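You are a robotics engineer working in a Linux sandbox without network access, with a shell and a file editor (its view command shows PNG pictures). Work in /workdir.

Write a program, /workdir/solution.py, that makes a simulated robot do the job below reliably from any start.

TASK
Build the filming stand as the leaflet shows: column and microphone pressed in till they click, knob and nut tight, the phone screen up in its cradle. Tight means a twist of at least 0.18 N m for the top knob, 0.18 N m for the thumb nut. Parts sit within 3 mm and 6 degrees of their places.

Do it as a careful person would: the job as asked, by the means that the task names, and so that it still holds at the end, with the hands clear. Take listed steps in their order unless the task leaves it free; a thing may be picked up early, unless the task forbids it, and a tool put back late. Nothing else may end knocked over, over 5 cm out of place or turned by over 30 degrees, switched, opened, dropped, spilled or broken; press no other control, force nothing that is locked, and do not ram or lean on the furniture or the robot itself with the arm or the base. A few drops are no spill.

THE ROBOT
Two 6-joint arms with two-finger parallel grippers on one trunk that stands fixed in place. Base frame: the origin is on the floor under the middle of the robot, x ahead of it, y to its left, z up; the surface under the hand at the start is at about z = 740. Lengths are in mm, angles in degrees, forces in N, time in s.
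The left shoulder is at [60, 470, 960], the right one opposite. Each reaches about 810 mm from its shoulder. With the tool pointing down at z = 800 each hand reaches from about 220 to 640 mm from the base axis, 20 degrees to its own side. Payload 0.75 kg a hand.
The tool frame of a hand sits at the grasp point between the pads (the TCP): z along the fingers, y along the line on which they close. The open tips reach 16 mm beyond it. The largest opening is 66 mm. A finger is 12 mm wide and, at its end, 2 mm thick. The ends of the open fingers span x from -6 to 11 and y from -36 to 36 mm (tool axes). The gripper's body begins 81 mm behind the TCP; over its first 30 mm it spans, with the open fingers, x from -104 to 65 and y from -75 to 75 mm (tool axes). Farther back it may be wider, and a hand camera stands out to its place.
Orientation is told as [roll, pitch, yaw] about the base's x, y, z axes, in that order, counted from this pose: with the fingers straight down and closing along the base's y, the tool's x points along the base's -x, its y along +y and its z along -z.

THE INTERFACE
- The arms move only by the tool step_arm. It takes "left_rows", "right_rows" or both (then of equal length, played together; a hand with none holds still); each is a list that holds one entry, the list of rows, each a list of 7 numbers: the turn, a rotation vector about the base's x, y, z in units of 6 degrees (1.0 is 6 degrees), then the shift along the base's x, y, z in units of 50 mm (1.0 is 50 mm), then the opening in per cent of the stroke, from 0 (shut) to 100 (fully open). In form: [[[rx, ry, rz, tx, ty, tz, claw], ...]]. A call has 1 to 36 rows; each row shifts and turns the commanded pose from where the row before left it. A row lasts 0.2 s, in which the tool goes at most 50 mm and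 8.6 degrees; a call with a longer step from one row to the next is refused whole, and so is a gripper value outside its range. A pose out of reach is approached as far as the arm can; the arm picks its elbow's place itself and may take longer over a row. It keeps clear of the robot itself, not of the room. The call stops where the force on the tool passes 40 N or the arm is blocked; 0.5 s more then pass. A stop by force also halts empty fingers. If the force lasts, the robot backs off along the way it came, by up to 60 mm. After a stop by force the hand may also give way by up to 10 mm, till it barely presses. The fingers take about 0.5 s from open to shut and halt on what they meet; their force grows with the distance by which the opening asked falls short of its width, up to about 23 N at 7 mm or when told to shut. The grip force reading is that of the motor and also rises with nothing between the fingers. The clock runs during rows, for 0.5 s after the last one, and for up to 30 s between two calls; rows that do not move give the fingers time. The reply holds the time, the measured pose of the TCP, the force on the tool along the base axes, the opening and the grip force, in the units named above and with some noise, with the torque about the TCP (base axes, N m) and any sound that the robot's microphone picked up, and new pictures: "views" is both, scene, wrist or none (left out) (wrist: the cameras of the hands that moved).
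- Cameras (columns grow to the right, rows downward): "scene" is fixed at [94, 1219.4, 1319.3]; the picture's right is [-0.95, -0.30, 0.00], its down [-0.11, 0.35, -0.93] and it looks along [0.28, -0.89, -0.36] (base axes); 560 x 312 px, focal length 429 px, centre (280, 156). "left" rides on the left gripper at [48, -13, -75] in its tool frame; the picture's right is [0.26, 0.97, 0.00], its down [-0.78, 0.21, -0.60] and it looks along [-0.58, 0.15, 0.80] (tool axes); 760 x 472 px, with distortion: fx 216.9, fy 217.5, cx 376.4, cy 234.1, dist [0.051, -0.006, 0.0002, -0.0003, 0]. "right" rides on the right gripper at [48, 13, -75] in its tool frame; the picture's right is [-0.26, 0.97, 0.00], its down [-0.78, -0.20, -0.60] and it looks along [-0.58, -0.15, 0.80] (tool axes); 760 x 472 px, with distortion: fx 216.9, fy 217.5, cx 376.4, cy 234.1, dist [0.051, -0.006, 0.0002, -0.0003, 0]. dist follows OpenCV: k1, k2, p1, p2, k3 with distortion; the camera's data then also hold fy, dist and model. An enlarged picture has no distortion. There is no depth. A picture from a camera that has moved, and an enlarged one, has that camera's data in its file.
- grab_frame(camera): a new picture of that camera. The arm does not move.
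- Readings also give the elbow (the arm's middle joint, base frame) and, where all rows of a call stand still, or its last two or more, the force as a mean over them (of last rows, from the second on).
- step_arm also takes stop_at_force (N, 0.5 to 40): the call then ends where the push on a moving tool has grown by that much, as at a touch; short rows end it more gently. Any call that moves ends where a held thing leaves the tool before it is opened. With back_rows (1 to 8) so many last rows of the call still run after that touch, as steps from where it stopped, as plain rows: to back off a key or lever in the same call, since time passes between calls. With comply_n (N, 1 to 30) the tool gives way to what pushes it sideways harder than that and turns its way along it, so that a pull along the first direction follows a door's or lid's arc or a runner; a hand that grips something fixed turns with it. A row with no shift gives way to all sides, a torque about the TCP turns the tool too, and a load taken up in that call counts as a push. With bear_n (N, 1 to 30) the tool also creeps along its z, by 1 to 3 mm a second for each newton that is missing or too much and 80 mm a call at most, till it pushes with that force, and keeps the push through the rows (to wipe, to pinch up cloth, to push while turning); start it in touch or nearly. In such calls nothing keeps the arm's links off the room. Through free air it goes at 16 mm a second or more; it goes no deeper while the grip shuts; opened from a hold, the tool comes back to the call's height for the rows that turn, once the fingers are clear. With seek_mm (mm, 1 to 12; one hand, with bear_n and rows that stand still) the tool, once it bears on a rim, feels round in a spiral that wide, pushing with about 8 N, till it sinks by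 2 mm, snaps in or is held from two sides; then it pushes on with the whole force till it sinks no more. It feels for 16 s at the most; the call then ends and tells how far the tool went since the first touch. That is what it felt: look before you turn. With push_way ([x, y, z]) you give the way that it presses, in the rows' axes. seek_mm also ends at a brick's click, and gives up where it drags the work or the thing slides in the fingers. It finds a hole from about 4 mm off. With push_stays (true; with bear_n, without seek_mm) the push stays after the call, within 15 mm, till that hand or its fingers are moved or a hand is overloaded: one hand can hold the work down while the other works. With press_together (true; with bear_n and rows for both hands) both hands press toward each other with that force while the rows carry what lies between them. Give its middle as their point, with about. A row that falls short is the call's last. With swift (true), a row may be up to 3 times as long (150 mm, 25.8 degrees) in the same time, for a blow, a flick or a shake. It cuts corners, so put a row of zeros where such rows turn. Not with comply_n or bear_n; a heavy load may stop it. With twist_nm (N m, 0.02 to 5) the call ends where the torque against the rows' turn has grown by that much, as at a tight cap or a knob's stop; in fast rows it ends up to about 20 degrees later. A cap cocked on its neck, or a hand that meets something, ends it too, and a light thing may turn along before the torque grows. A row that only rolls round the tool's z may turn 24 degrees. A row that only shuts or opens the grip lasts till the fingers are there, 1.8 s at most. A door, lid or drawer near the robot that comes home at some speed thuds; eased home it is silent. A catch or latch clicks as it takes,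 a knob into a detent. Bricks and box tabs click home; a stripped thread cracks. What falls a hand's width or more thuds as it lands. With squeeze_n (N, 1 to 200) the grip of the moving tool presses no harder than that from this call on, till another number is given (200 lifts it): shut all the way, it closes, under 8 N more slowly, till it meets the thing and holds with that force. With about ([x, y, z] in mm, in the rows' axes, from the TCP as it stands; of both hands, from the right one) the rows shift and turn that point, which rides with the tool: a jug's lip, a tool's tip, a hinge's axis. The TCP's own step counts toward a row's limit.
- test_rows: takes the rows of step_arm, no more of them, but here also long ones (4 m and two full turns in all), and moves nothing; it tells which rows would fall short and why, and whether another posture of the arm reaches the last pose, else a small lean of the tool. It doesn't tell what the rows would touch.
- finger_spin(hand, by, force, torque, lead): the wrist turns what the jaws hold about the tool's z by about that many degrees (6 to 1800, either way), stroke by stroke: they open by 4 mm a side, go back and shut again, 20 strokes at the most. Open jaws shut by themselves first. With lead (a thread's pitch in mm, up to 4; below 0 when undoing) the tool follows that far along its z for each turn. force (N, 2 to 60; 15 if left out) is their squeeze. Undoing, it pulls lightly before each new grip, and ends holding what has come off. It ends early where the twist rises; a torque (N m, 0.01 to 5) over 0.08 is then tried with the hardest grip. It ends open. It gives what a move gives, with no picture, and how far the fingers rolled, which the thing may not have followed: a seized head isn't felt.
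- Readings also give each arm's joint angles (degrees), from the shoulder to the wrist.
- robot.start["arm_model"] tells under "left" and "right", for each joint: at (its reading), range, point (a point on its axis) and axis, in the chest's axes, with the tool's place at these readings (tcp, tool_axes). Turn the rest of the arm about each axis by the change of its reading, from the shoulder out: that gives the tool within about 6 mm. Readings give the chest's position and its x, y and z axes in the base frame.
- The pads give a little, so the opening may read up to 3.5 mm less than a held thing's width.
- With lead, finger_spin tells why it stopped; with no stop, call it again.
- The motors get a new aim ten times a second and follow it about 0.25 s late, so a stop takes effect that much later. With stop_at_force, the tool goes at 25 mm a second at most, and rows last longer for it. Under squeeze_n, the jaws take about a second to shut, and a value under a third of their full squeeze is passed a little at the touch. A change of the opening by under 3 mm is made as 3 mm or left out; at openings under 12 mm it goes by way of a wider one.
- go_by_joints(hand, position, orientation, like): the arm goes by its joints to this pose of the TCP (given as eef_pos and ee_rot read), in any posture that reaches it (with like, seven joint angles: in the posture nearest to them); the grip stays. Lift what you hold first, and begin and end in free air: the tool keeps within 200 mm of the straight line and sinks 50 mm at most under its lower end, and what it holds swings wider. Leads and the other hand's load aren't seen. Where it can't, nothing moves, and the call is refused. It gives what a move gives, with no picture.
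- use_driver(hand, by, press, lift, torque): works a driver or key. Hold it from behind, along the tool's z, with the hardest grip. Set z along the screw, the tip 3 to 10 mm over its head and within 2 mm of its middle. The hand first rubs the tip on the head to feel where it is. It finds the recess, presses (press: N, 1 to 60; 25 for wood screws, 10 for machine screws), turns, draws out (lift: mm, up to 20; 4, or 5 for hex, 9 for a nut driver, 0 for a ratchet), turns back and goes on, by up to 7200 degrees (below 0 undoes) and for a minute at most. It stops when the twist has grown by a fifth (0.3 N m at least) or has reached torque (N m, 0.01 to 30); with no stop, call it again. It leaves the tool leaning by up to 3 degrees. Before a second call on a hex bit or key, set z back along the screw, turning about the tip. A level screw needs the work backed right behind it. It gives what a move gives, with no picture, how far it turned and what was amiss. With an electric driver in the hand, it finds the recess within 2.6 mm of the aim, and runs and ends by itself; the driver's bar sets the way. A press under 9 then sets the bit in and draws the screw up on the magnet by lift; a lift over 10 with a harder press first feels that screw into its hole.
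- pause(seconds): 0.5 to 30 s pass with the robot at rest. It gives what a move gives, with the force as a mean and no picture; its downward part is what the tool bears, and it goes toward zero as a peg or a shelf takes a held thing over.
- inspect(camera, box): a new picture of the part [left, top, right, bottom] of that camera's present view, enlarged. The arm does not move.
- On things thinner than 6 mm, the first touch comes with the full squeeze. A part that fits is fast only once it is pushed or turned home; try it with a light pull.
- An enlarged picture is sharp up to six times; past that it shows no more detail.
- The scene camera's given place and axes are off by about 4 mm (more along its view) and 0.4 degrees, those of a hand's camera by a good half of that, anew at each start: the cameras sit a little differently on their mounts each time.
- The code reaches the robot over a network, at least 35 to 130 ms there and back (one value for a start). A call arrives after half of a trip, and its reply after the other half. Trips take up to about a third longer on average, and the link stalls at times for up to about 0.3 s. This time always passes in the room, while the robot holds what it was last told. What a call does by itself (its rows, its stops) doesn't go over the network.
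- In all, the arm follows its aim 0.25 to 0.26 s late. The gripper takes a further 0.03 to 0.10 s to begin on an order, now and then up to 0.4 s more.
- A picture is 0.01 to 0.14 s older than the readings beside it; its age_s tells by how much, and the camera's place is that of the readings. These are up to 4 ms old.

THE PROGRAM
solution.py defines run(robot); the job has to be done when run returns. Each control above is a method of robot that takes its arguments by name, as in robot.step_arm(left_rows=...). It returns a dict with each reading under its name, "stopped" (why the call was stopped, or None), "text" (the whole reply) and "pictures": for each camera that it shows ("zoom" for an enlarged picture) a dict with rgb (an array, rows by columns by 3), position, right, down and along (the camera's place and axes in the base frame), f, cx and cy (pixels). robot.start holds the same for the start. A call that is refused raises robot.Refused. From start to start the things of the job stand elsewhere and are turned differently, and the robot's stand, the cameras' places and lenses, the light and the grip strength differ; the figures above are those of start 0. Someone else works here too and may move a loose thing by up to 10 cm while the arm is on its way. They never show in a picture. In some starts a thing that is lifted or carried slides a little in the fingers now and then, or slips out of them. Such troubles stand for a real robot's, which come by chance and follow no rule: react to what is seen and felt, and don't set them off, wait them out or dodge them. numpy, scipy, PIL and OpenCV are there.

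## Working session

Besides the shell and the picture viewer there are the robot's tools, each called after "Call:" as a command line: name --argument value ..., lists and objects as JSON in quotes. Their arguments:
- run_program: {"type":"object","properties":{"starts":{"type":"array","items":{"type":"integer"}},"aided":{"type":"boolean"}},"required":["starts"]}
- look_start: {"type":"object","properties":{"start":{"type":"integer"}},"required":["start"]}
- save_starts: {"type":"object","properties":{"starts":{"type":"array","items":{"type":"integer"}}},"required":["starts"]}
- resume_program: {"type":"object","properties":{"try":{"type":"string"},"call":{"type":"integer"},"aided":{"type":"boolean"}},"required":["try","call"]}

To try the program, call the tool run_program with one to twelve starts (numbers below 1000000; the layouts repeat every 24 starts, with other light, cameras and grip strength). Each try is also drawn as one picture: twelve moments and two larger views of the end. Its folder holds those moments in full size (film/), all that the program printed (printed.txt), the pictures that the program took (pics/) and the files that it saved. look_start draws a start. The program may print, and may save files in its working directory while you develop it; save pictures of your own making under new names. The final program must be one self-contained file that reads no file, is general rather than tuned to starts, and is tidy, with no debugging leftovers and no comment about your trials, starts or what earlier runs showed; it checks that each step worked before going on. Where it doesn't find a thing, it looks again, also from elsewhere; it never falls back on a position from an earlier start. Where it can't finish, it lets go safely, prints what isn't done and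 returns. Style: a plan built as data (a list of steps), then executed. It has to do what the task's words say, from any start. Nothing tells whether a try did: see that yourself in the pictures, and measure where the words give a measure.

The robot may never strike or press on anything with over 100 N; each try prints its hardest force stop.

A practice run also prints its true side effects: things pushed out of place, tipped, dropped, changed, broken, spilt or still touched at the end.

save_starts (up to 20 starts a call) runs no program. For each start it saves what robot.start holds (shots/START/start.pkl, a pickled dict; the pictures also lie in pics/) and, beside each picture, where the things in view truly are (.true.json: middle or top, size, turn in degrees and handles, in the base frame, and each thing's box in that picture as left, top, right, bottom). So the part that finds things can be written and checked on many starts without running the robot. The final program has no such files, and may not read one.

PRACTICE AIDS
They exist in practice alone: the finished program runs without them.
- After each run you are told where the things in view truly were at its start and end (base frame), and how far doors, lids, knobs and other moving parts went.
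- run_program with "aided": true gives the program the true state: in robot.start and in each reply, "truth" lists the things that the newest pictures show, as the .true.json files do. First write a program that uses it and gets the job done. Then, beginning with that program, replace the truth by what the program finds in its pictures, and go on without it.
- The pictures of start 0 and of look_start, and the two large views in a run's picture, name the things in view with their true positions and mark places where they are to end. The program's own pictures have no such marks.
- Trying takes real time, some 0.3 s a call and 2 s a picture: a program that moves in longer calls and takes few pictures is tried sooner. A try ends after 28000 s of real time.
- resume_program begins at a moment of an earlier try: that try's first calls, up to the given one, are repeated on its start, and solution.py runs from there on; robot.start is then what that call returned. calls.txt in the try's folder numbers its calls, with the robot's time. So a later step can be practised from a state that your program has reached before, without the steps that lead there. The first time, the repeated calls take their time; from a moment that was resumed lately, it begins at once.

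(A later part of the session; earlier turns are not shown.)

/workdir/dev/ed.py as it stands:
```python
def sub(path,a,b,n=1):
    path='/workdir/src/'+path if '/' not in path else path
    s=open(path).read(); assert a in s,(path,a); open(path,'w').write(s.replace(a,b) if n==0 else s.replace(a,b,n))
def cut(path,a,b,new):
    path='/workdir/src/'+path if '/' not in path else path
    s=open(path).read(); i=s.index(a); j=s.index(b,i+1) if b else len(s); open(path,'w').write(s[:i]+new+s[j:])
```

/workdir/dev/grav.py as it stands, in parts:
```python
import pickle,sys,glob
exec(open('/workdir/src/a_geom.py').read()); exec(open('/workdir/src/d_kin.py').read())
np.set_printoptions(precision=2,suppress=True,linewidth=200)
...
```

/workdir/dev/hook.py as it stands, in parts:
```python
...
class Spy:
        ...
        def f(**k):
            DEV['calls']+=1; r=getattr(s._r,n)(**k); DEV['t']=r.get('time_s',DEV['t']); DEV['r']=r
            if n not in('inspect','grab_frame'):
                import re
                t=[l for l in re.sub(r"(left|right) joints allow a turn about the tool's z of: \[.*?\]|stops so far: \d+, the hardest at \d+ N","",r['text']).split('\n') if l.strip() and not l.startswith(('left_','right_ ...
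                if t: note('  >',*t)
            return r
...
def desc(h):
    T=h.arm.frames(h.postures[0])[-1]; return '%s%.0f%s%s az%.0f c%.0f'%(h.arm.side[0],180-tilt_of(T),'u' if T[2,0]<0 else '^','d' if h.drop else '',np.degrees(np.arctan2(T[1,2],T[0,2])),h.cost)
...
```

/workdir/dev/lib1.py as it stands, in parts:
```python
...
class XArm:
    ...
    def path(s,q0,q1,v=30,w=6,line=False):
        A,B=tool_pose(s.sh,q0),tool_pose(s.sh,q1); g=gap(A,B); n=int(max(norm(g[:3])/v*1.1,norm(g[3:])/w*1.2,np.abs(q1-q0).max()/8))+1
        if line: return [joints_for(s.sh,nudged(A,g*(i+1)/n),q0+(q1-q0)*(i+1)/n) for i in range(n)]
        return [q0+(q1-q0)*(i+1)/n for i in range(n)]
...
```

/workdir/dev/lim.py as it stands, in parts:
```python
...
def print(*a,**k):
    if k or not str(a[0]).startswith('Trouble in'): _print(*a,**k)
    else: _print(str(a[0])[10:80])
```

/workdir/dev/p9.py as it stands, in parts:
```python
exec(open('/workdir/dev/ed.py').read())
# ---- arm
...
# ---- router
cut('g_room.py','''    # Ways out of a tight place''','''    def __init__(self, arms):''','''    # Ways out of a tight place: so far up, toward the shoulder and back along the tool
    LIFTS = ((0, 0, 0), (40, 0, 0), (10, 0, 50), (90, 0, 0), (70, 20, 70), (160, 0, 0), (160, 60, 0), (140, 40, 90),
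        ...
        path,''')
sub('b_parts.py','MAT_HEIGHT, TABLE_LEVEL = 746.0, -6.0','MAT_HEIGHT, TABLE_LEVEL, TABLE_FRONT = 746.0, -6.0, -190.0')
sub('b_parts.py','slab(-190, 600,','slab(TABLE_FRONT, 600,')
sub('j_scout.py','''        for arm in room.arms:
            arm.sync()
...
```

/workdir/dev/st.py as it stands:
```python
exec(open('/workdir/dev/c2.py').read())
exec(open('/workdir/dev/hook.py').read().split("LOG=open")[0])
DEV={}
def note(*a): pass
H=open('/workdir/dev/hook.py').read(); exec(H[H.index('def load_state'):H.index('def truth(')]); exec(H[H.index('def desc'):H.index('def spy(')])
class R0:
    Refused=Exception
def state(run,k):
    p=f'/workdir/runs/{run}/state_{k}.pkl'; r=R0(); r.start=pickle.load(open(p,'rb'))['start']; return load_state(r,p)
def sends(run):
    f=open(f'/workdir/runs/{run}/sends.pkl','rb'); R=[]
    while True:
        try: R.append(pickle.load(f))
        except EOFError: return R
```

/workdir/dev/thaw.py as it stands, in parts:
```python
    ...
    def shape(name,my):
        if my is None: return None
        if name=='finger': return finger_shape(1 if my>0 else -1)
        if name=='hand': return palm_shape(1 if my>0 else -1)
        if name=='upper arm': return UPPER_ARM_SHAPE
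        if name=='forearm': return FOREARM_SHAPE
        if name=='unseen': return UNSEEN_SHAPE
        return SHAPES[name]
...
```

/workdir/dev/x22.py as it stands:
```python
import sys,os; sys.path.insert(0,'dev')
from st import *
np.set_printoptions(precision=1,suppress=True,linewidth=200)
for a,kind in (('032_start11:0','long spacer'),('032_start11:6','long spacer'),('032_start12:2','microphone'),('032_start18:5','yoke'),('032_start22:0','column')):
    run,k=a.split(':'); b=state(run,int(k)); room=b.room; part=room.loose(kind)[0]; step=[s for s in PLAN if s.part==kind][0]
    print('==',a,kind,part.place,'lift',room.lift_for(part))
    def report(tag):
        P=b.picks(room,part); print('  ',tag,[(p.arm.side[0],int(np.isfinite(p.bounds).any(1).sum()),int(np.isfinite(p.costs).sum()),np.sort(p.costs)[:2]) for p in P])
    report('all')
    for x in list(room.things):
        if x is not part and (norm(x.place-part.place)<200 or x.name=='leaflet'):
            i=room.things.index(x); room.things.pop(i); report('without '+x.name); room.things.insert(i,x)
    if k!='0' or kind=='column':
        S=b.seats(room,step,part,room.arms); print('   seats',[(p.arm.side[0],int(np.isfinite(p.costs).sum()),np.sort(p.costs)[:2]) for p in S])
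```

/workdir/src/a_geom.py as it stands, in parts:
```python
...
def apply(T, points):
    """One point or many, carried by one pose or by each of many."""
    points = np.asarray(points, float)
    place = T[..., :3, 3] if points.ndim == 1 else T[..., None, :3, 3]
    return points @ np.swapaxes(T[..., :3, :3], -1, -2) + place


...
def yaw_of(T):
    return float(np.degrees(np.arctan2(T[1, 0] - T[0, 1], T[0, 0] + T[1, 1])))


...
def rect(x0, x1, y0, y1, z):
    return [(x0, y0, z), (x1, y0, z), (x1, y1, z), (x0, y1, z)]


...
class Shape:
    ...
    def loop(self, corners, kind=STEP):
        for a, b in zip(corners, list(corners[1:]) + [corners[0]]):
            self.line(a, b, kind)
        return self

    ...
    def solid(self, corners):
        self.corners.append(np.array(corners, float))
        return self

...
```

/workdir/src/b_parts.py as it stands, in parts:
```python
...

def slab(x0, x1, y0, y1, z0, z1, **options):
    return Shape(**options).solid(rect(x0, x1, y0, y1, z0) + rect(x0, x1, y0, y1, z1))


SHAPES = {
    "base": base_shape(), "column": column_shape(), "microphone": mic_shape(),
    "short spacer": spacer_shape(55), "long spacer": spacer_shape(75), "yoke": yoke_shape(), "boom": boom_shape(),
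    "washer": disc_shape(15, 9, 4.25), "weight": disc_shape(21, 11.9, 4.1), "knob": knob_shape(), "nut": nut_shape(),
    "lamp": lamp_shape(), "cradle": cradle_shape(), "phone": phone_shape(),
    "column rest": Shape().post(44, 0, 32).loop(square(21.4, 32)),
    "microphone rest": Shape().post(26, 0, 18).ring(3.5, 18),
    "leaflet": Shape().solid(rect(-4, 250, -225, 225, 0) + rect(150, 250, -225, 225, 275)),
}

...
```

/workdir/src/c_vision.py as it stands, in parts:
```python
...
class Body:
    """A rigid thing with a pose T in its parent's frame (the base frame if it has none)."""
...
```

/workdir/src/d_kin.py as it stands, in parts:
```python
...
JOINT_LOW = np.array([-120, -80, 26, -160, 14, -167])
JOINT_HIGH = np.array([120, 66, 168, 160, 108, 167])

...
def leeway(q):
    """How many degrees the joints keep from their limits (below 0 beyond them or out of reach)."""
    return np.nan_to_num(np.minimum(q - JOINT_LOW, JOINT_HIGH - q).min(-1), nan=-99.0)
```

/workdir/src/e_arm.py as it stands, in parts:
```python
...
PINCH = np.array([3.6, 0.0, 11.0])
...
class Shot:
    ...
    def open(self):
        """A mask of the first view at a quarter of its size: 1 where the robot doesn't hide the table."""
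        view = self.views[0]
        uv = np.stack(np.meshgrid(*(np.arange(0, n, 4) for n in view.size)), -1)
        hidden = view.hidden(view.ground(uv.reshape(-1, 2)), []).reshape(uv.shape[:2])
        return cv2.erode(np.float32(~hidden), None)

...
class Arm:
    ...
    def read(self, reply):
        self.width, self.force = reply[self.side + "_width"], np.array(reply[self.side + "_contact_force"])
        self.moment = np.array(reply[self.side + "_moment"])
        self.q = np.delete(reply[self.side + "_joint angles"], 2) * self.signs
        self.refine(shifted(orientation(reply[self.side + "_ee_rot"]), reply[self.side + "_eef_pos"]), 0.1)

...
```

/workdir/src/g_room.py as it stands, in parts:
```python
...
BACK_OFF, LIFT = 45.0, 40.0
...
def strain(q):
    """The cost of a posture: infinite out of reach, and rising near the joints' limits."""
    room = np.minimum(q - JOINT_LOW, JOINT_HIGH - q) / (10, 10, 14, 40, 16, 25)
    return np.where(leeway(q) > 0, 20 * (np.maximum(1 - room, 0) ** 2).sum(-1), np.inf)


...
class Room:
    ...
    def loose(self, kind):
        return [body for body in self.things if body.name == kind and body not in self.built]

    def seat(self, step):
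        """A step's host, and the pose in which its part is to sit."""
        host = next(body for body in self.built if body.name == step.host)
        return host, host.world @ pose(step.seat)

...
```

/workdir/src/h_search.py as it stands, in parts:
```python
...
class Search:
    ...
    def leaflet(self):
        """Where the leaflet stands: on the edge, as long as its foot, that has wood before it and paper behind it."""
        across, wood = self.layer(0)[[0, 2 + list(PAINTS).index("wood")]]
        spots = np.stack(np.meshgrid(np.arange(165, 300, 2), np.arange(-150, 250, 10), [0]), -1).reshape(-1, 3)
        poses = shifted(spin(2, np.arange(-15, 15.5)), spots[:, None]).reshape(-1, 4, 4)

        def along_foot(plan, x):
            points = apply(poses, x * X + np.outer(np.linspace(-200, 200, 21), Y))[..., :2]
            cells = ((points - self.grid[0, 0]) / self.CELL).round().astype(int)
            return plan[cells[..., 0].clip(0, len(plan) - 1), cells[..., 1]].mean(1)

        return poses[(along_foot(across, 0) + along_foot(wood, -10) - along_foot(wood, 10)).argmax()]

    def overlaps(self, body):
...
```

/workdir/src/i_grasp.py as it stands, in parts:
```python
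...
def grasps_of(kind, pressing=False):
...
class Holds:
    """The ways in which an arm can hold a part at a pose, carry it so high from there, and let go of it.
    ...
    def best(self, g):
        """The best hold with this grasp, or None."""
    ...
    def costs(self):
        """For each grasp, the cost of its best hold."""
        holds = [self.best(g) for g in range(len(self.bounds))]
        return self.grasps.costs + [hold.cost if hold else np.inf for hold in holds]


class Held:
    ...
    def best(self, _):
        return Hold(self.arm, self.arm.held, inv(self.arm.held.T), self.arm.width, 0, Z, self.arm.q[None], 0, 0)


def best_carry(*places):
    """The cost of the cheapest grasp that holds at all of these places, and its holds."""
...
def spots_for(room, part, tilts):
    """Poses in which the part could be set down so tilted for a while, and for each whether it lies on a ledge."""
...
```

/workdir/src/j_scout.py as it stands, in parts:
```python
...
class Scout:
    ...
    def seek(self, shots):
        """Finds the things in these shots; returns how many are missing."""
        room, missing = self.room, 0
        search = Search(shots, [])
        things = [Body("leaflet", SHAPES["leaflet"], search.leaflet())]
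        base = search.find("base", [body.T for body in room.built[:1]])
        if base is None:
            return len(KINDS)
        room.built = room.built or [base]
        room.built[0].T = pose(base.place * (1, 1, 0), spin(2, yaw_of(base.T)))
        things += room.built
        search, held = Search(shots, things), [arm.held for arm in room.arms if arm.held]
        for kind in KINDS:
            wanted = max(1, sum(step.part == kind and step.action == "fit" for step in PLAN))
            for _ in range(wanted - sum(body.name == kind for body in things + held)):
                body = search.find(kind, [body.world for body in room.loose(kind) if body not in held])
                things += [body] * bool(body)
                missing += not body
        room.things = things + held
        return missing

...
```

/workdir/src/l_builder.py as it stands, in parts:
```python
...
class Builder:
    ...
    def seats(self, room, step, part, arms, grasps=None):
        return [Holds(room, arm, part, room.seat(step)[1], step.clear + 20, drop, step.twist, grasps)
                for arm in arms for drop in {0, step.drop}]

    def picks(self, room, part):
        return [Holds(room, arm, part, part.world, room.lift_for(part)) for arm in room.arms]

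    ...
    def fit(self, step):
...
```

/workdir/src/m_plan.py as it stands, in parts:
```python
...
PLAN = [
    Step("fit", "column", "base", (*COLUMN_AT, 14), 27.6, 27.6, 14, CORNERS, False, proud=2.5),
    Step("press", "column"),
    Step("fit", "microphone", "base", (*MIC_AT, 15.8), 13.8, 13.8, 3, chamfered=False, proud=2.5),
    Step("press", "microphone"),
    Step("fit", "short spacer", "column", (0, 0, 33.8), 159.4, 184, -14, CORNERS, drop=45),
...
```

```bash
cd /workdir && python3 - <<'E'
exec(open('/workdir/dev/ed.py').read())
sub('b_parts.py','''def slab(x0''','''def leaflet_shape():
    board = [(0, -211, -4), (0, 211, -4), (148.5, 211, 253), (148.5, -211, 253)]
    return Shape(3.0, berth=2).solid(board + [(250, y, z) for _, y, z in board]).loop(board)


def slab(x0''')
sub('b_parts.py','''    "leaflet": Shape().solid(rect(-4, 250, -225, 225, 0) + rect(150, 250, -225, 225, 275)),
''','''    "leaflet": leaflet_shape(),
''')
sub('h_search.py','''"""Where the leaflet stands: on the edge, as long as its foot, that has wood before it and paper behind it."""''','''"""The leaflet. It stands on the edge, as long as its foot, that has wood before it and paper behind it."""''')
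sub('h_search.py','''        return poses[(along_foot(across, 0) + along_foot(wood, -10) - along_foot(wood, 10)).argmax()]
''','''        scores = along_foot(across, 0) + along_foot(wood, -10) - along_foot(wood, 10)
        body = Body("leaflet", SHAPES["leaflet"], poses[scores.argmax()])
        fit([shot.views[0] for shot in self.shots], [body], {body: (4, 8, 0.1, 0.1, 0.3, 1)}, [], (12, 6, 3, 2))
        return body
''')
sub('j_scout.py','''[Body("leaflet", SHAPES["leaflet"], search.leaflet())]''','''[search.leaflet()]''')
E
python3 dev/x24.py $(cd runs; ls -d 031_* 032_*)
```

```text
031_start0 10 [181. 110.   0.] -1.0 [-1.74 -2.88  0.11 -0.24 -0.38 -0.62] (0.7867177522349936, 616) [0.1  0.14 0.09 0.05 0.07 0.04]
031_start1 10 [231. 100.   0.] 2.0 [-2.66  1.05 -0.04 -0.22 -0.29 -0.12] (0.7159383033419023, 557) [0.1  0.1  0.09 0.04 0.08 0.04]
031_start10 10 [237. -80.   0.] -8.0 [-1.33  3.55  0.05  0.19 -0.42 -0.06] (0.7641154328732748, 609) [0.1  0.1  0.09 0.05 0.09 0.04]
031_start13 10 [193.  60.   0.] -6.0 [-1.85 -5.11  0.05 -0.19 -0.34  0.35] (0.7141162514827996, 602) [0.1  0.1  0.09 0.04 0.08 0.04]
031_start2 10 [215.  50.   0.] 3.0 [-1.4  -5.45  0.16 -0.29 -0.54 -0.43] (0.7273853779429987, 587) [0.09 0.1  0.09 0.05 0.08 0.04]
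031_start3 10 [205. 100.   0.] -6.0 [-0.78 -1.22  0.11 -0.27 -0.33 -0.42] (0.7404202719406675, 599) [0.1  0.1  0.09 0.04 0.07 0.04]
031_start4 10 [213. -10.   0.] -1.0 [-2.29 -5.96 -0.01  0.03 -0.44 -0.12] (0.715962441314554, 610) [0.1  0.11 0.09 0.04 0.07 0.03]
031_start5 10 [251.  40.   0.] -11.0 [-2.14 -0.26  0.15 -0.15 -0.67  0.21] (0.7013157894736842, 533) [0.1  0.1  0.09 0.04 0.08 0.03]
031_start6 10 [243. -50.   0.] -2.0 [-1.06 -0.48  0.04  0.28 -0.24  0.72] (0.756066411238825, 592) [0.1  0.1  0.09 0.05 0.1  0.04]
031_start7 10 [ 173. -110.    0.] -1.0 [-1.75  1.96 -0.05 -0.04 -0.41  0.28] (0.6876543209876543, 557) [0.1  0.14 0.09 0.05 0.07 0.04]
031_start8 10 [205. -40.   0.] -4.0 [-2.48 -4.11  0.2   0.05 -0.64 -0.06] (0.7206235011990407, 601) [0.09 0.09 0.09 0.05 0.08 0.03]
031_start9 10 [223. -50.   0.] 0.0 [-2.15 -2.98  0.11  0.19 -0.67 -0.14] (0.7335058214747736, 567) [0.1  0.11 0.09 0.05 0.09 0.04]
032_start10 10 [237. -80.   0.] -8.0 [-1.39  3.56  0.06  0.17 -0.5  -0.07] (0.7694235588972431, 614) [0.1  0.1  0.09 0.05 0.09 0.04]
032_start11 10 [193. 110.   0.] 0.0 [-2.17  1.26 -0.07 -0.2  -0.27  0.02] (0.7378984651711924, 625) [0.1  0.1  0.09 0.04 0.07 0.04]
032_start12 10 [253. -40.   0.] -14.0 [-1.63  1.76  0.11  0.08 -0.55  0.21] (0.7056396148555708, 513) [0.09 0.13 0.09 0.06 0.1  0.04]
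032_start14 10 [213. -30.   0.] -3.0 [-0.8  -2.09  0.18 -0.27 -0.59 -0.01] (0.6484771573604061, 511) [0.1  0.11 0.09 0.04 0.08 0.04]
032_start15 10 [ 229. -130.    0.] 5.0 [-1.8   2.73  0.02 -0.06 -0.27 -0.14] (0.6959370904325033, 531) [0.13 0.13 0.09 0.05 0.08 0.04]
032_start16 10 [219. -40.   0.] 3.0 [-0.83 -3.65  0.04  0.15 -0.13 -0.36] (0.6679738562091503, 511) [0.1  0.11 0.09 0.05 0.11 0.04]
032_start17 10 [237. -90.   0.] 0.0 [-2.69 -0.83  0.14  0.14 -0.65 -0.13] (0.6911581569115816, 555) [0.1  0.1  0.09 0.05 0.09 0.04]
032_start18 10 [207. -60.   0.] -3.0 [-2.03  0.24  0.12  0.11 -0.75 -0.35] (0.7479784366576819, 555) [0.1  0.12 0.09 0.05 0.1  0.04]
032_start19 10 [239. 120.   0.] -15.0 [-3.11 -7.16  0.02 -0.1  -0.46 -0.88] (0.7746113989637305, 598) [0.1  0.1  0.09 0.04 0.08 0.03]
032_start20 10 [241. -90.   0.] 4.0 [-1.48 -3.71  0.01  0.05 -0.37 -0.02] (0.7240473061760841, 551) [0.11 0.11 0.09 0.05 0.09 0.04]
032_start21 10 [181.  70.   0.] 4.0 [-0.88 -1.23  0.08 -0.28 -0.24 -0.73] (0.6913294797687861, 598) [0.1  0.1  0.09 0.04 0.07 0.04]
032_start22 10 [221. -70.   0.] -1.0 [-1.58 -2.48 -0.03 -0.03 -0.5  -0.4 ] (0.6409937888198758, 516) [0.11 0.1  0.09 0.05 0.09 0.04]
```

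View /workdir/dev/sheet.png

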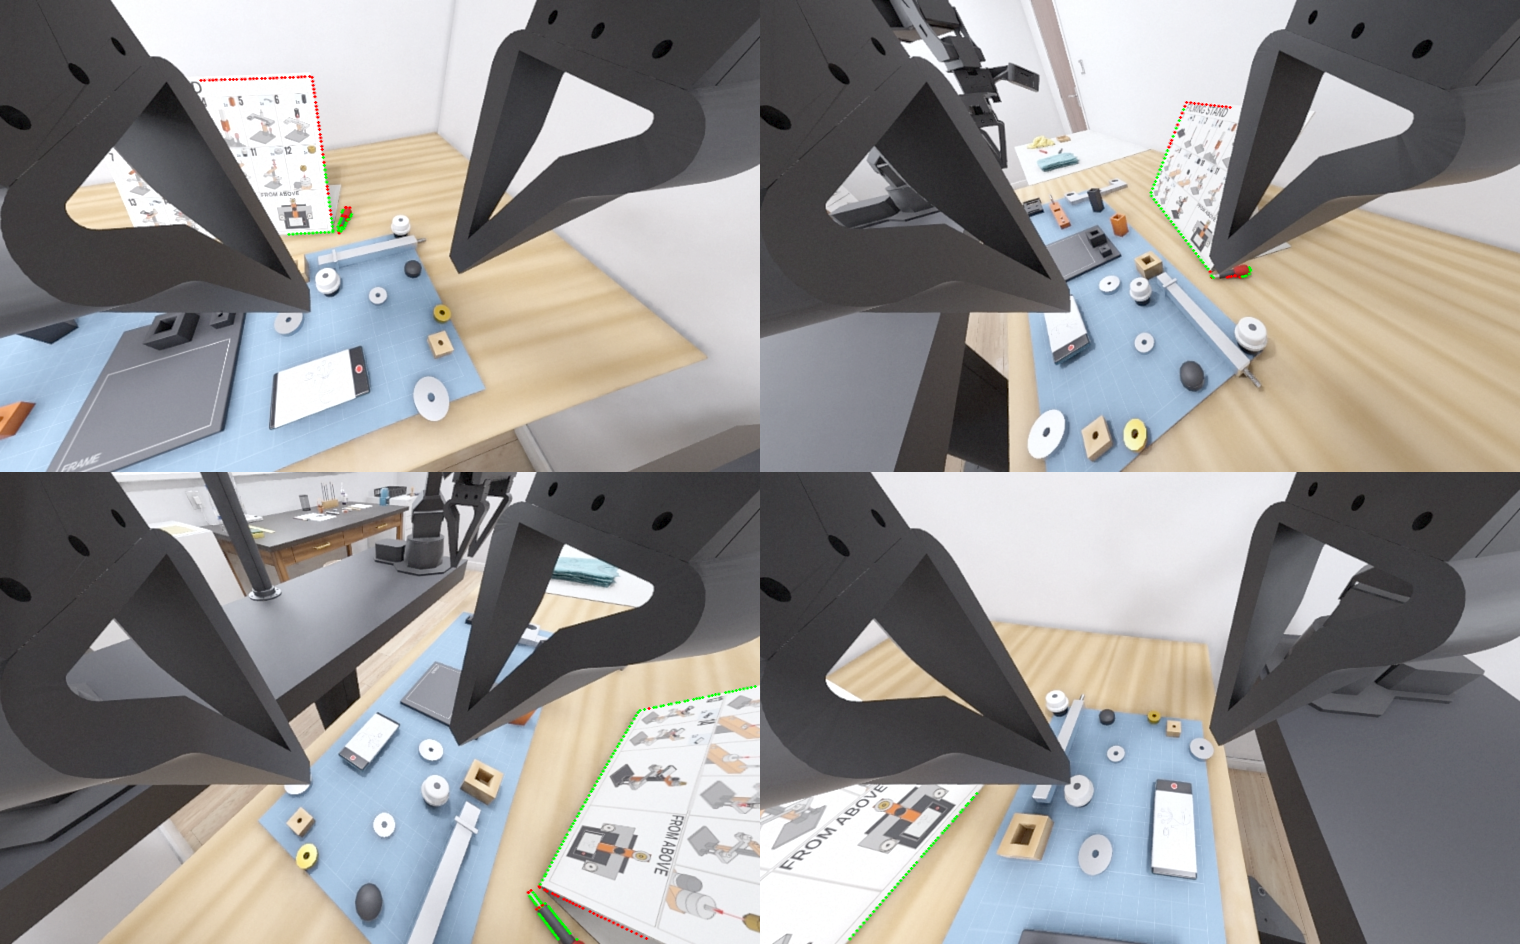

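```bash
cd /workdir && python3 - <<'E'
exec(open('/workdir/dev/ed.py').read())
sub('b_parts.py','(148.5, 211, 253), (148.5, -211, 253)','(146, 211, 255), (146, -211, 255)')
sub('d_kin.py','np.array([120, 66, 168','np.array([120, 68.5, 168')
sub('g_room.py','''    room = np.minimum(q - JOINT_LOW, JOINT_HIGH - q) / (10, 10, 14, 40, 16, 25)
    return np.where(leeway(q) > 0, 20 * (np.maximum(1 - room, 0) ** 2).sum(-1), np.inf)''','''    room = np.minimum(q - JOINT_LOW, JOINT_HIGH - q) / (10, 12.5, 14, 40, 16, 25)
    return np.where(leeway(q) > 0, np.maximum(1 - room, 0) ** 2 @ (20, 35, 20, 20, 20, 20), np.inf)''')
E
OMP_NUM_THREADS=1 python3 dev/x22.py 2>&1 | grep -v without; cat > dev/x25.py <<'E'
import sys,os; sys.path.insert(0,'dev')
from st import *
np.set_printoptions(precision=1,suppress=True,linewidth=200)
b=state('032_start18',5); room=b.room; part=room.loose('yoke')[0]; step=PLAN[5]
P=b.picks(room,part); S=b.seats(room,step,part,room.arms)
for nm,L in (('pick',P),('seat',S)):
  for p in L:
    for g in np.flatnonzero(np.isfinite(p.costs)): h=p.best(g); print(nm,desc(h),apply(h.grasp,PINCH),p.costs[g].round())
spots,ledge=spots_for(room,part,(0,0)); print(len(spots),ledge.sum())
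import collections
c=collections.defaultdict(list)
for T in spots: c[tuple(apply(T,part.shape.middle)[:2].round().astype(int).tolist())].append(round(yaw_of(T)))
for k,v in c.items(): print(k,v)
E
OMP_NUM_THREADS=1 python3 dev/x25.py
```

```text
== 032_start11:0 long spacer [141.5  81.7  -0.2] lift 40.0
   all [('r', 6, 5, array([46.3, 58.3])), ('l', 0, 0, array([inf, inf]))]
== 032_start11:6 long spacer [140.9  81.8   0.4] lift 40.0
   all [('r', 6, 0, array([inf, inf])), ('l', 0, 0, array([inf, inf]))]
   seats [('r', 67, array([0.2, 2.6])), ('r', 82, array([20., 20.])), ('l', 5, array([ 9.5, 37.2])), ('l', 15, array([21.5, 23.8]))]
== 032_start12:2 microphone [ 191.5 -255.8   -0.6] lift 40.0
   all [('r', 59, 1, array([74., inf])), ('l', 0, 0, array([inf, inf]))]
   seats [('r', 37, array([0., 0.])), ('l', 21, array([0., 0.]))]
== 032_start18:5 yoke [112.2 262.   -0.1] lift 40.0
   all [('r', 0, 0, array([inf, inf])), ('l', 9, 5, array([ 98.1, 101. ]))]
   seats [('r', 20, array([90., 90.])), ('l', 5, array([99.1, 99.9]))]
== 032_start22:0 column [155.2 -39.4  16.2] lift 60.0
   all [('r', 0, 0, array([inf, inf])), ('l', 0, 0, array([inf, inf]))]
   seats [('r', 53, array([10.4, 10.4])), ('l', 63, array([4. , 4.1]))]
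pick l15u az0 c11 [-25.  96.   9.] 101.0
pick l15^ az0 c15 [-25.  96.   9.] 105.0
pick l25u az0 c65 [-25.  96.   9.] 155.0
pick l25^ az0 c8 [-25.  96.   9.] 98.0
pick l35^ az0 c14 [-25.  96.   9.] 104.0
seat r15^ az1 c18 [-25. -96.   9.] 108.0
seat r25u az1 c0 [-25. -96.   9.] 90.0
seat r25^ az1 c1 [-25. -96.   9.] 91.0
seat r35u az1 c0 [-25. -96.   9.] 90.0
seat r35^ az1 c0 [-25. -96.   9.] 90.0
seat r45u az1 c0 [-25. -96.   9.] 90.0
seat r45^ az1 c0 [-25. -96.   9.] 90.0
seat r55u az1 c0 [-25. -96.   9.] 90.0
seat r55^ az1 c0 [-25. -96.   9.] 90.0
seat r65u az1 c0 [-25. -96.   9.] 90.0
seat r65^ az1 c0 [-25. -96.   9.] 90.0
seat r75u az1 c2 [-25. -96.   9.] 92.0
seat r75^ az1 c1 [-25. -96.   9.] 91.0
seat r85u az2 c13 [-25. -96.   9.] 103.0
seat r85^ az2 c108 [-25. -96.   9.] 198.0
seat r95u az2 c24 [-25. -96.   9.] 114.0
seat r105u az2 c32 [-25. -96.   9.] 122.0
seat r65u az1 c8 [-25.  96.   9.] 98.0
seat r65^ az1 c8 [-25.  96.   9.] 98.0
seat r75^ az1 c58 [-25.  96.   9.] 148.0
seat l65u az1 c9 [-25.  96.   9.] 99.0
seat l65^ az1 c10 [-25.  96.   9.] 100.0
seat l75u az1 c27 [-25.  96.   9.] 117.0
seat l75^ az1 c62 [-25.  96.   9.] 152.0
seat l85u az2 c50 [-25.  96.   9.] 140.0
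517 10
(90, 240) [0, 165, 180, -15]
(90, 280) [0, 15, 180, -165]
(30, 320) [30]
(60, 320) [15, 30]
(90, 320) [0, 15, 30, 180, -165, -150]
(-60, -600) [75, 90, 105, -105, -90, -75]
(-30, -600) [75, 90, 105, -105, -90, -75]
(0, -600) [75, 90, 105, -105, -90, -75]
(30, -600) [75, 90, 105, -105, -90, -75]
(60, -600) [75, 90, 105, -105, -90, -75]
(90, -600) [75, 90, 105, -105, -90, -75]
(120, -600) [75, 90, 105, -105, -90, -75]
(-60, -560) [0, 45, 60, 75, 90, 105, 120, 135, 180, -135, -120, -105, -90, -75, -60, -45]
(-30, -560) [0, 45, 60, 75, 90, 105, 120, 135, 180, -135, -120, -105, -90, -75, -60, -45]
(0, -560) [0, 45, 60, 75, 90, 105, 120, 135, 180, -135, -120, -105, -90, -75, -60, -45]
(30, -560) [0, 45, 60, 75, 90, 105, 120, 135, 180, -135, -120, -105, -90, -75, -60, -45]
(60, -560) [0, 45, 60, 75, 90, 105, 120, 135, 180, -135, -120, -105, -90, -75, -60, -45]
(90, -560) [0, 45, 60, 75, 90, 105, 120, 135, 180, -135, -120, -105, -90, -75, -60, -45]
(120, -560) [0, 45, 60, 75, 90, 105, 120, 135, 180, -135, -120, -105, -90, -75, -60, -45]
(-60, 560) [0, 15, 30, 45, 60, 75, 90, 105, 120, 135, 150, 165, 180, -165, -150, -135, -120, -105, -90, -75, -60, -45, -30, -15]
(-30, 560) [0, 15, 30, 45, 60, 75, 90, 105, 120, 135, 150, 165, 180, -165, -150, -135, -120, -105, -90, -75, -60, -45, -30, -15]
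(0, 560) [0, 15, 30, 45, 60, 75, 90, 105, 120, 135, 150, 165, 180, -165, -150, -135, -120, -105, -90, -75, -60, -45, -30, -15]
(30, 560) [0, 15, 30, 45, 60, 75, 90, 105, 120, 135, 150, 165, 180, -165, -150, -135, -120, -105, -90, -75, -60, -45, -30, -15]
(60, 560) [0, 15, 30, 45, 60, 75, 90, 105, 120, 135, 150, 165, 180, -165, -150, -135, -120, -105, -90, -75, -60, -45, -30, -15]
(90, 560) [0, 15, 30, 45, 60, 75, 90, 105, 120, 135, 150, 165, 180, -165, -150, -135, -120, -105, -90, -75, -60, -45, -30, -15]
(120, 560) [0, 15, 30, 45, 60, 75, 90, 105, 120, 135, 150, 165, 180, -165, -150, -135, -120, -105, -90, -75, -60, -45, -30, -15]
(-60, 600) [0, 15, 30, 45, 60, 75, 90, 105, 120, 135, 150, 165, 180, -165, -150, -135, -120, -105, -90, -75, -60, -45, -30, -15]
(-30, 600) [0, 15, 30, 45, 60, 75, 90, 105, 120, 135, 150, 165, 180, -165, -150, -135, -120, -105, -90, -75, -60, -45, -30, -15]
(0, 600) [0, 15, 30, 45, 60, 75, 90, 105, 120, 135, 150, 165, 180, -165, -150, -135, -120, -105, -90, -75, -60, -45, -30, -15]
(30, 600) [0, 15, 30, 45, 60, 75, 90, 105, 120, 135, 150, 165, 180, -165, -150, -135, -120, -105, -90, -75, -60, -45, -30, -15]
(60, 600) [0, 15, 30, 45, 60, 75, 90, 105, 120, 135, 150, 165, 180, -165, -150, -135, -120, -105, -90, -75, -60, -45, -30, -15]
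(90, 600) [0, 15, 30, 45, 60, 75, 90, 105, 120, 135, 150, 165, 180, -165, -150, -135, -120, -105, -90, -75, -60, -45, -30, -15]
(120, 600) [0, 15, 30, 45, 60, 75, 90, 105, 120, 135, 150, 165, 180, -165, -150, -135, -120, -105, -90, -75, -60, -45, -30, -15]
(-73, 26) [135, -45]
(-73, 56) [-75]
(-45, 1) [150]
(-45, 56) [-60]
(-15, 1) [150, 165]
(-15, 26) [120, 135]
(-15, 56) [120]
```

```bash
cd /workdir && grep -h "===== yoke" runs/03[12]_*/log.txt | tr -s ' ' | cut -c1-150; cat >> dev/x25.py <<'E'
print()
for T in spots[ledge]:
    out=[]
    for ends in (P,S):
        for e in ends:
            H=Holds(room,e.arm,part,T,LIFT); c,h=best_carry(e,H); out.append('%s %.0f(%d,%d)'%(e.arm.side[0],c,np.isfinite(H.bounds).any(1).sum(),np.isfinite(H.costs).sum()))
    print(apply(T,part.shape.middle).round(),round(yaw_of(T)),out)
for h in (149,141,135):
    for arm in room.arms:
        H=Holds(room,arm,part,room.seat(step)[1],h)
        print(h,[(desc(H.best(g)),apply(H.best(g).grasp,PINCH)[1].round()) for g in np.flatnonzero(np.isfinite(H.costs)) if H.grasps.costs[g]<80])
G=grasps_of('yoke')
c=collections.defaultdict(set)
for T in G.turned[:,0]: c[tuple(apply(T,PINCH).round().tolist())].add(round(float(np.degrees(np.arctan2(T[1,2]+T[0,2],-T[2,2])))))
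for k,v in c.items(): print(k,sorted(v))
E
OMP_NUM_THREADS=1 python3 dev/x25.py | sed -n '/^$/,$p'
```

```text
 166 293 choose ===== yoke [ 81. 323. -0.] l0^ az-8 c0 | l0u az-69 c0 [0. 0. 9.] False
 182 320 choose ===== yoke [ 95. 567. -6.] l55u az74 c41 | l55u az-90 c0 [ 0. 40. 9.] True
 236 405 choose ===== yoke [ 41. -2. 106.] l56^ az-91 c0 | l54^ az-90 c0 [ 0. 20. 9.] True
 181 320 choose ===== yoke [112. 262. 1.] l45u az-89 c11 | l45u az-75 c17 [ 0. 20. 9.] False
 200 355 choose ===== yoke [-45. 7. 12.] r25u az105 c7 | r25u az90 c6 [ -0. -58. 9.] True
 237 459 choose ===== yoke [ 75. 253. -0.] l25u az-89 c35 | l25u az150 c5 [-0. 0. 9.] False
 255 497 choose ===== yoke [-44. 626. -5.] l36^ az60 c8 | l35^ az1 c0 [-25. 96. 9.] True
 200 340 choose ===== yoke [ 86. 278. -0.] l35u az77 c10 | l35u az-89 c5 [-0. 0. 9.] True
 186 324 choose ===== yoke [112. 262. 0.] l45u az-90 c9 | l45u az-90 c2 [0. 0. 9.] True
 220 415 choose ===== yoke [ 96. 364. -0.] l45u az57 c14 | l45u az-91 c8 [ 0. 40. 9.] True
 194 357 choose ===== yoke [ 35. 348. 0.] l5^ az89 c3 | l5^ az120 c0 [ -0. -20. 9.] False
 210 387 choose ===== yoke [-23. 546. -6.] l45u az120 c8 | l45u az-91 c0 [ 0. 20. 9.] True
 181 341 choose ===== yoke [112. 262. 0.] l45u az-90 c8 | l45u az-90 c1 [0. 0. 9.] True
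 192 368 choose ===== yoke [ 40. 1. 247.] l45u az-90 c0 | l45u az-90 c0 [-0. -0. 16.] True
 193 345 choose ===== yoke [157. 269. 0.] l26^ az6 c4 | l25^ az-90 c6 [-25. 96. 9.] False
 210 379 choose ===== yoke [-87. 131. 0.] r45u az0 c21 | r45u az91 c2 [0. 0. 9.] True
 218 393 choose ===== yoke [112. 262. 0.] l45u az-90 c17 | l45u az-91 c11 [ 0. 40. 9.] True
 248 459 choose ===== yoke [134. 352. 0.] l45u az14 c10 | l45u az-90 c2 [0. 0. 9.] True
 188 352 choose ===== yoke [142. 321. 0.] l25^ az-3 c27 | l25^ az-92 c3 [ 0. 58. 9.] True
 262 467 choose ===== yoke [112. 262. 1.] l55u az-90 c14 | l55u az-90 c8 [ 0. 40. 9.] True
 171 307 choose ===== yoke [ 43. 270. 0.] l25u az-90 c14 | l25u az-0 c7 [-0. 0. 9.] False
 189 342 choose ===== yoke [-28. 130. -0.] r35u az0 c9 | r35u az90 c5 [-0. 0. 9.] True
 197 367 choose ===== yoke [103. 219. 0.] l45u az-87 c9 | l45u az-91 c2 [0. 0. 9.] True
 205 353 choose ===== yoke [ 82. 261. -0.] l35u az-81 c8 | l35u az-60 c8 [-0. 0. 9.] False
 222 378 choose ===== yoke [ 6. 545. -6.] l45u az121 c10 | l45u az-90 c1 [ 0. 40. 9.] True
 233 405 choose ===== yoke [ 93. 346. -0.] l35u az90 c8 | l35u az-91 c4 [-0. 0. 9.] True
 245 439 choose ===== yoke [ 41. -0. 246.] l32u az-90 c0 | l35u az-91 c0 [-0. -0. 14.] True
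 198 356 choose ===== yoke [112. 262. 1.] l45^ az-90 c37 | l45^ az-91 c10 [ 0. 40. 9.] True
 236 431 choose ===== yoke [ 90. 210. 0.] l25u az-1 c10 | l25u az-0 c0 [-25. 96. 9.] True
 185 338 choose ===== yoke [148. 280. 0.] l56u az-108 c5 | l55u az-2 c0 [-25. -96. 9.] True
 234 429 choose ===== yoke [125. 345. -0.] l0u az-15 c0 | l0u az175 c0 [0. 0. 9.] False
 251 480 choose ===== yoke [ 62. 553. -6.] l45u az105 c9 | l45u az-93 c2 [0. 0. 9.] True
 264 508 choose ===== yoke [ 41. -0. 248.] l45u az-93 c0 | l45u az-93 c0 [-0. 3. 13.] True
 180 295 choose ===== yoke [122. 306. 0.] l45^ az-84 c22 | l45^ az-90 c1 [ 0. 20. 9.] True

[-73.  26.  20.] 135 ['r inf(48,37)', 'l inf(0,0)', 'r inf(48,37)', 'l inf(0,0)']
[-73.  26.  20.] -45 ['r inf(47,43)', 'l inf(7,6)', 'r 90(47,43)', 'l inf(7,6)']
[-73.  56.  20.] -75 ['r inf(84,78)', 'l inf(11,10)', 'r 106(84,78)', 'l inf(11,10)']
[-45.   1.  20.] 150 ['r inf(94,87)', 'l inf(0,0)', 'r inf(94,87)', 'l inf(0,0)']
[-45.  56.  20.] -60 ['r inf(58,48)', 'l inf(7,2)', 'r 95(58,48)', 'l inf(7,2)']
[-15.   1.  20.] 150 ['r inf(80,57)', 'l inf(0,0)', 'r inf(80,57)', 'l inf(0,0)']
[-15.   1.  20.] 165 ['r inf(79,46)', 'l inf(0,0)', 'r inf(79,46)', 'l inf(0,0)']
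[-15.  26.  20.] 120 ['r inf(64,50)', 'l inf(0,0)', 'r inf(64,50)', 'l inf(0,0)']
[-15.  26.  20.] 135 ['r inf(37,27)', 'l inf(0,0)', 'r inf(37,27)', 'l inf(0,0)']
[-15.  56.  20.] 120 ['r inf(58,32)', 'l inf(0,0)', 'r inf(58,32)', 'l inf(0,0)']
149 []
149 []
141 [('r55u az92 c18', np.float64(-40.0))]
141 []
135 [('r55u az92 c13', np.float64(-40.0))]
135 []
(0.0, 0.0, 9.0) [-175, -165, -155, -145, -135, -125, -55, -45, -35, -25, -15, -5, 0, 5, 15, 25, 35, 45, 55, 125, 135, 145, 155, 165, 175]
(0.0, -20.0, 9.0) [-175, -165, -155, -145, -135, -45, -35, -25, -15, -5, 0, 5, 15, 25, 35, 45, 55, 125, 135, 145, 155, 165, 175]
(0.0, 20.0, 9.0) [-175, -165, -155, -145, -135, -125, -55, -45, -35, -25, -15, -5, 0, 5, 15, 25, 35, 45, 135, 145, 155, 165, 175]
(0.0, -40.0, 9.0) [-175, -165, -155, -145, -135, -45, -35, -25, -15, -5, 0, 5, 15, 25, 35, 45, 55, 125, 135, 145, 155, 165, 175]
(0.0, 40.0, 9.0) [-175, -165, -155, -145, -135, -125, -55, -45, -35, -25, -15, -5, 0, 5, 15, 25, 35, 45, 135, 145, 155, 165, 175]
(0.0, -58.0, 9.0) [-175, -165, -155, -145, -135, -45, -35, -25, -15, -5, 0, 5, 15, 25, 35, 45, 145, 155, 165, 175]
(0.0, 58.0, 9.0) [-175, -165, -155, -145, -45, -35, -25, -15, -5, 0, 5, 15, 25, 35, 45, 135, 145, 155, 165, 175]
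(-25.0, -96.0, 9.0) [-175, -15, -5, 0, 5, 15, 25, 35, 45, 55, 65, 75, 85, 95, 105, 115, 125, 135, 145, 155, 165, 175]
(-25.0, 96.0, 9.0) [-175, -15, -5, 0, 5, 15, 25, 35, 45, 55, 65, 75, 85, 95, 105, 115, 125, 135, 145, 155, 165, 175]
```

```bash
cd /workdir && cat > dev/x26.py <<'E'
import sys,os; sys.path.insert(0,'dev')
from st import *
runs={int(r.split('start')[1]):r for r in sorted(os.listdir('runs')) if r[:3] in('031','032')}
ims=[]
import collections
P=collections.defaultdict(list)
for s in sorted(runs):
    b=state(runs[s],0); r,l=b.room.arms
    mid=(r.root[:3,3]+l.root[:3,3])/2
    print(s,mid.round()[:2],'yaw %.0f'%yaw_of(b.room.stand.T),' '.join('%s(%d,%d)'%(x.name[:2],*apply(x.world,x.shape.middle)[:2]) for x in b.room.things if x.name not in('base','leaflet','phone') and 'rest' not in x.name))
E
python3 dev/x26.py
```

```text
0 [-454.   -7.] yaw 0 yo(110,323) bo(-11,250) cr(-133,337) co(52,-162) la(115,-362) la(119,-253) lo(-131,17) sh(-91,117) mi(-16,-304) we(-11,-158) we(36,-260) kn(-26,-363) wa(29,-373) nu(-119,-286)
1 [-405.  142.] yaw 0 yo(82,262) bo(-10,250) cr(-108,337) co(6,-165) la(143,-160) la(67,-329) lo(126,47) sh(-145,176) mi(-153,-334) we(-14,-300) we(-149,-372) kn(40,-226) wa(123,-300) nu(-62,-356)
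2 [-402.  -56.] yaw 0 yo(114,271) bo(-11,250) cr(-112,288) co(-26,-289) la(81,-257) la(118,-349) lo(-126,123) sh(108,83) mi(34,-171) we(-23,-226) we(-17,-153) kn(10,-361) wa(-148,-277) nu(-50,-348)
3 [-353.   45.] yaw 0 yo(83,261) bo(-13,323) cr(-99,314) co(67,-193) la(118,-389) la(-109,-307) lo(119,18) sh(-101,165) mi(149,-294) we(-142,-391) we(133,-221) kn(36,-379) wa(13,-253) nu(-40,-345)
4 [-409.   45.] yaw 0 yo(120,348) bo(-11,250) cr(-133,329) co(133,-325) la(69,-387) la(119,-243) lo(-21,387) sh(-130,184) mi(-183,-352) we(47,-244) we(53,-157) kn(-12,-331) wa(49,-296) nu(-16,-162)
5 [-453.  -54.] yaw -0 yo(64,347) bo(-11,250) cr(-143,169) co(150,-215) la(86,-232) la(18,-319) lo(-148,-106) sh(-140,15) mi(-39,-351) we(10,-229) we(10,-154) kn(-130,-311) wa(122,-381) nu(-140,-389)
6 [-404.   -3.] yaw 0 yo(83,261) bo(-16,200) cr(-126,242) co(28,-213) la(119,-313) la(87,-392) lo(105,2) sh(-5,381) mi(-81,-326) we(-17,-274) we(-23,-167) kn(-4,-344) wa(-142,-182) nu(55,-159)
7 [-459.   92.] yaw -0 yo(128,265) bo(5,324) cr(-129,381) co(100,-165) la(122,-296) la(65,-380) lo(-85,283) sh(114,11) mi(-129,-317) we(-15,-160) we(-23,-226) kn(47,-273) wa(-62,-292) nu(-144,-370)
8 [-452.   -6.] yaw -1 yo(83,262) bo(-11,250) cr(-99,314) co(-40,-311) la(79,-295) la(69,-228) lo(145,115) sh(-141,187) mi(-166,-330) we(-11,-173) we(2,-247) kn(37,-370) wa(107,-384) nu(-155,-149)
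9 [-352.   -6.] yaw -0 yo(141,323) bo(140,128) cr(-99,314) co(145,-183) la(142,-320) la(130,-394) lo(128,-51) sh(-20,289) mi(11,-284) we(10,-154) we(-1,-227) kn(48,-362) wa(82,-309) nu(-58,-331)
10 [-404.   -5.] yaw -1 yo(140,292) bo(-12,250) cr(-104,204) co(58,-174) la(4,-236) la(-67,-304) lo(105,37) sh(129,85) mi(73,-382) we(-45,-373) we(-146,-312) kn(104,-309) wa(46,-309) nu(148,-246)
11 [-406.   96.] yaw 0 yo(83,262) bo(-12,250) cr(-130,297) co(-61,-362) la(142,-263) la(105,-383) lo(141,82) sh(111,16) mi(-131,-285) we(10,-167) we(7,-293) kn(-13,-386) wa(-47,-231) nu(-128,-328)
12 [-352.   -6.] yaw 1 yo(155,339) bo(-11,250) cr(-81,385) co(102,-319) la(49,-223) la(137,-384) lo(109,188) sh(112,9) mi(223,-273) we(10,-154) we(-140,-327) kn(41,-374) wa(10,-299) nu(-50,-386)
13 [-503.   -7.] yaw -0 yo(103,253) bo(-11,250) cr(-121,405) co(-125,-375) la(136,-221) la(89,-372) lo(-139,-59) sh(-99,199) mi(-47,-298) we(14,-167) we(10,-229) kn(65,-284) wa(10,-299) nu(-126,-297)
14 [-401.  145.] yaw -0 yo(72,269) bo(-19,303) cr(-123,361) co(40,-149) la(130,-373) la(132,-219) lo(-140,50) sh(-21,175) mi(-38,-151) we(-141,-392) we(17,-242) kn(36,-378) wa(-133,-214) nu(-148,-283)
15 [-450.  -58.] yaw -1 yo(74,217) bo(-11,250) cr(-120,304) co(-44,-380) la(140,-337) la(77,-338) lo(-143,132) sh(-72,199) mi(-49,-316) we(11,-275) we(118,-251) kn(-124,-381) wa(-147,-312) nu(-146,-178)
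16 [-404.   46.] yaw 0 yo(110,265) bo(-11,250) cr(-99,314) co(67,-211) la(70,-267) la(100,-329) lo(-143,126) sh(-99,200) mi(-122,-348) we(10,-154) we(146,-146) kn(32,-386) wa(-35,-344) nu(85,-376)
17 [-407.  -55.] yaw -0 yo(122,346) bo(-2,215) cr(-146,385) co(100,-164) la(100,-312) la(-70,-294) lo(-31,348) sh(196,135) mi(146,-237) we(73,-230) we(10,-229) kn(-14,-380) wa(128,-381) nu(52,-383)
18 [-505.   94.] yaw -0 yo(83,262) bo(-12,250) cr(-121,307) co(-49,-209) la(139,-271) la(14,-362) lo(-79,123) sh(-73,215) mi(-41,-358) we(108,-353) we(78,-270) kn(-120,-390) wa(0,-271) nu(-16,-156)
19 [-454.   -6.] yaw -0 yo(83,262) bo(-11,250) cr(-112,346) co(-127,-298) la(98,-341) la(99,-250) lo(-105,172) sh(110,80) mi(-126,-357) we(2,-152) we(-11,-220) kn(-38,-363) wa(43,-278) nu(-51,-287)
20 [-409.  -57.] yaw 0 yo(156,307) bo(-12,250) cr(-112,266) co(84,-241) la(67,-310) la(-13,-232) lo(-132,91) sh(-134,-100) mi(-48,-316) we(-15,-147) we(137,-382) kn(-53,-372) wa(141,-316) nu(-127,-294)
21 [-355.   97.] yaw 0 yo(93,303) bo(-12,250) cr(-107,323) co(99,-268) la(-20,-252) la(-47,-386) lo(108,35) sh(-120,185) mi(-2,-308) we(81,-388) we(-6,-191) kn(10,-361) wa(-141,-303) nu(-130,-393)
22 [-460.   -5.] yaw -1 yo(83,262) bo(-12,250) cr(-99,314) co(141,-147) la(111,-379) la(100,-230) lo(-135,151) sh(-171,46) mi(51,-300) we(-15,-178) we(-19,-246) kn(38,-384) wa(-19,-375) nu(-113,-312)
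```

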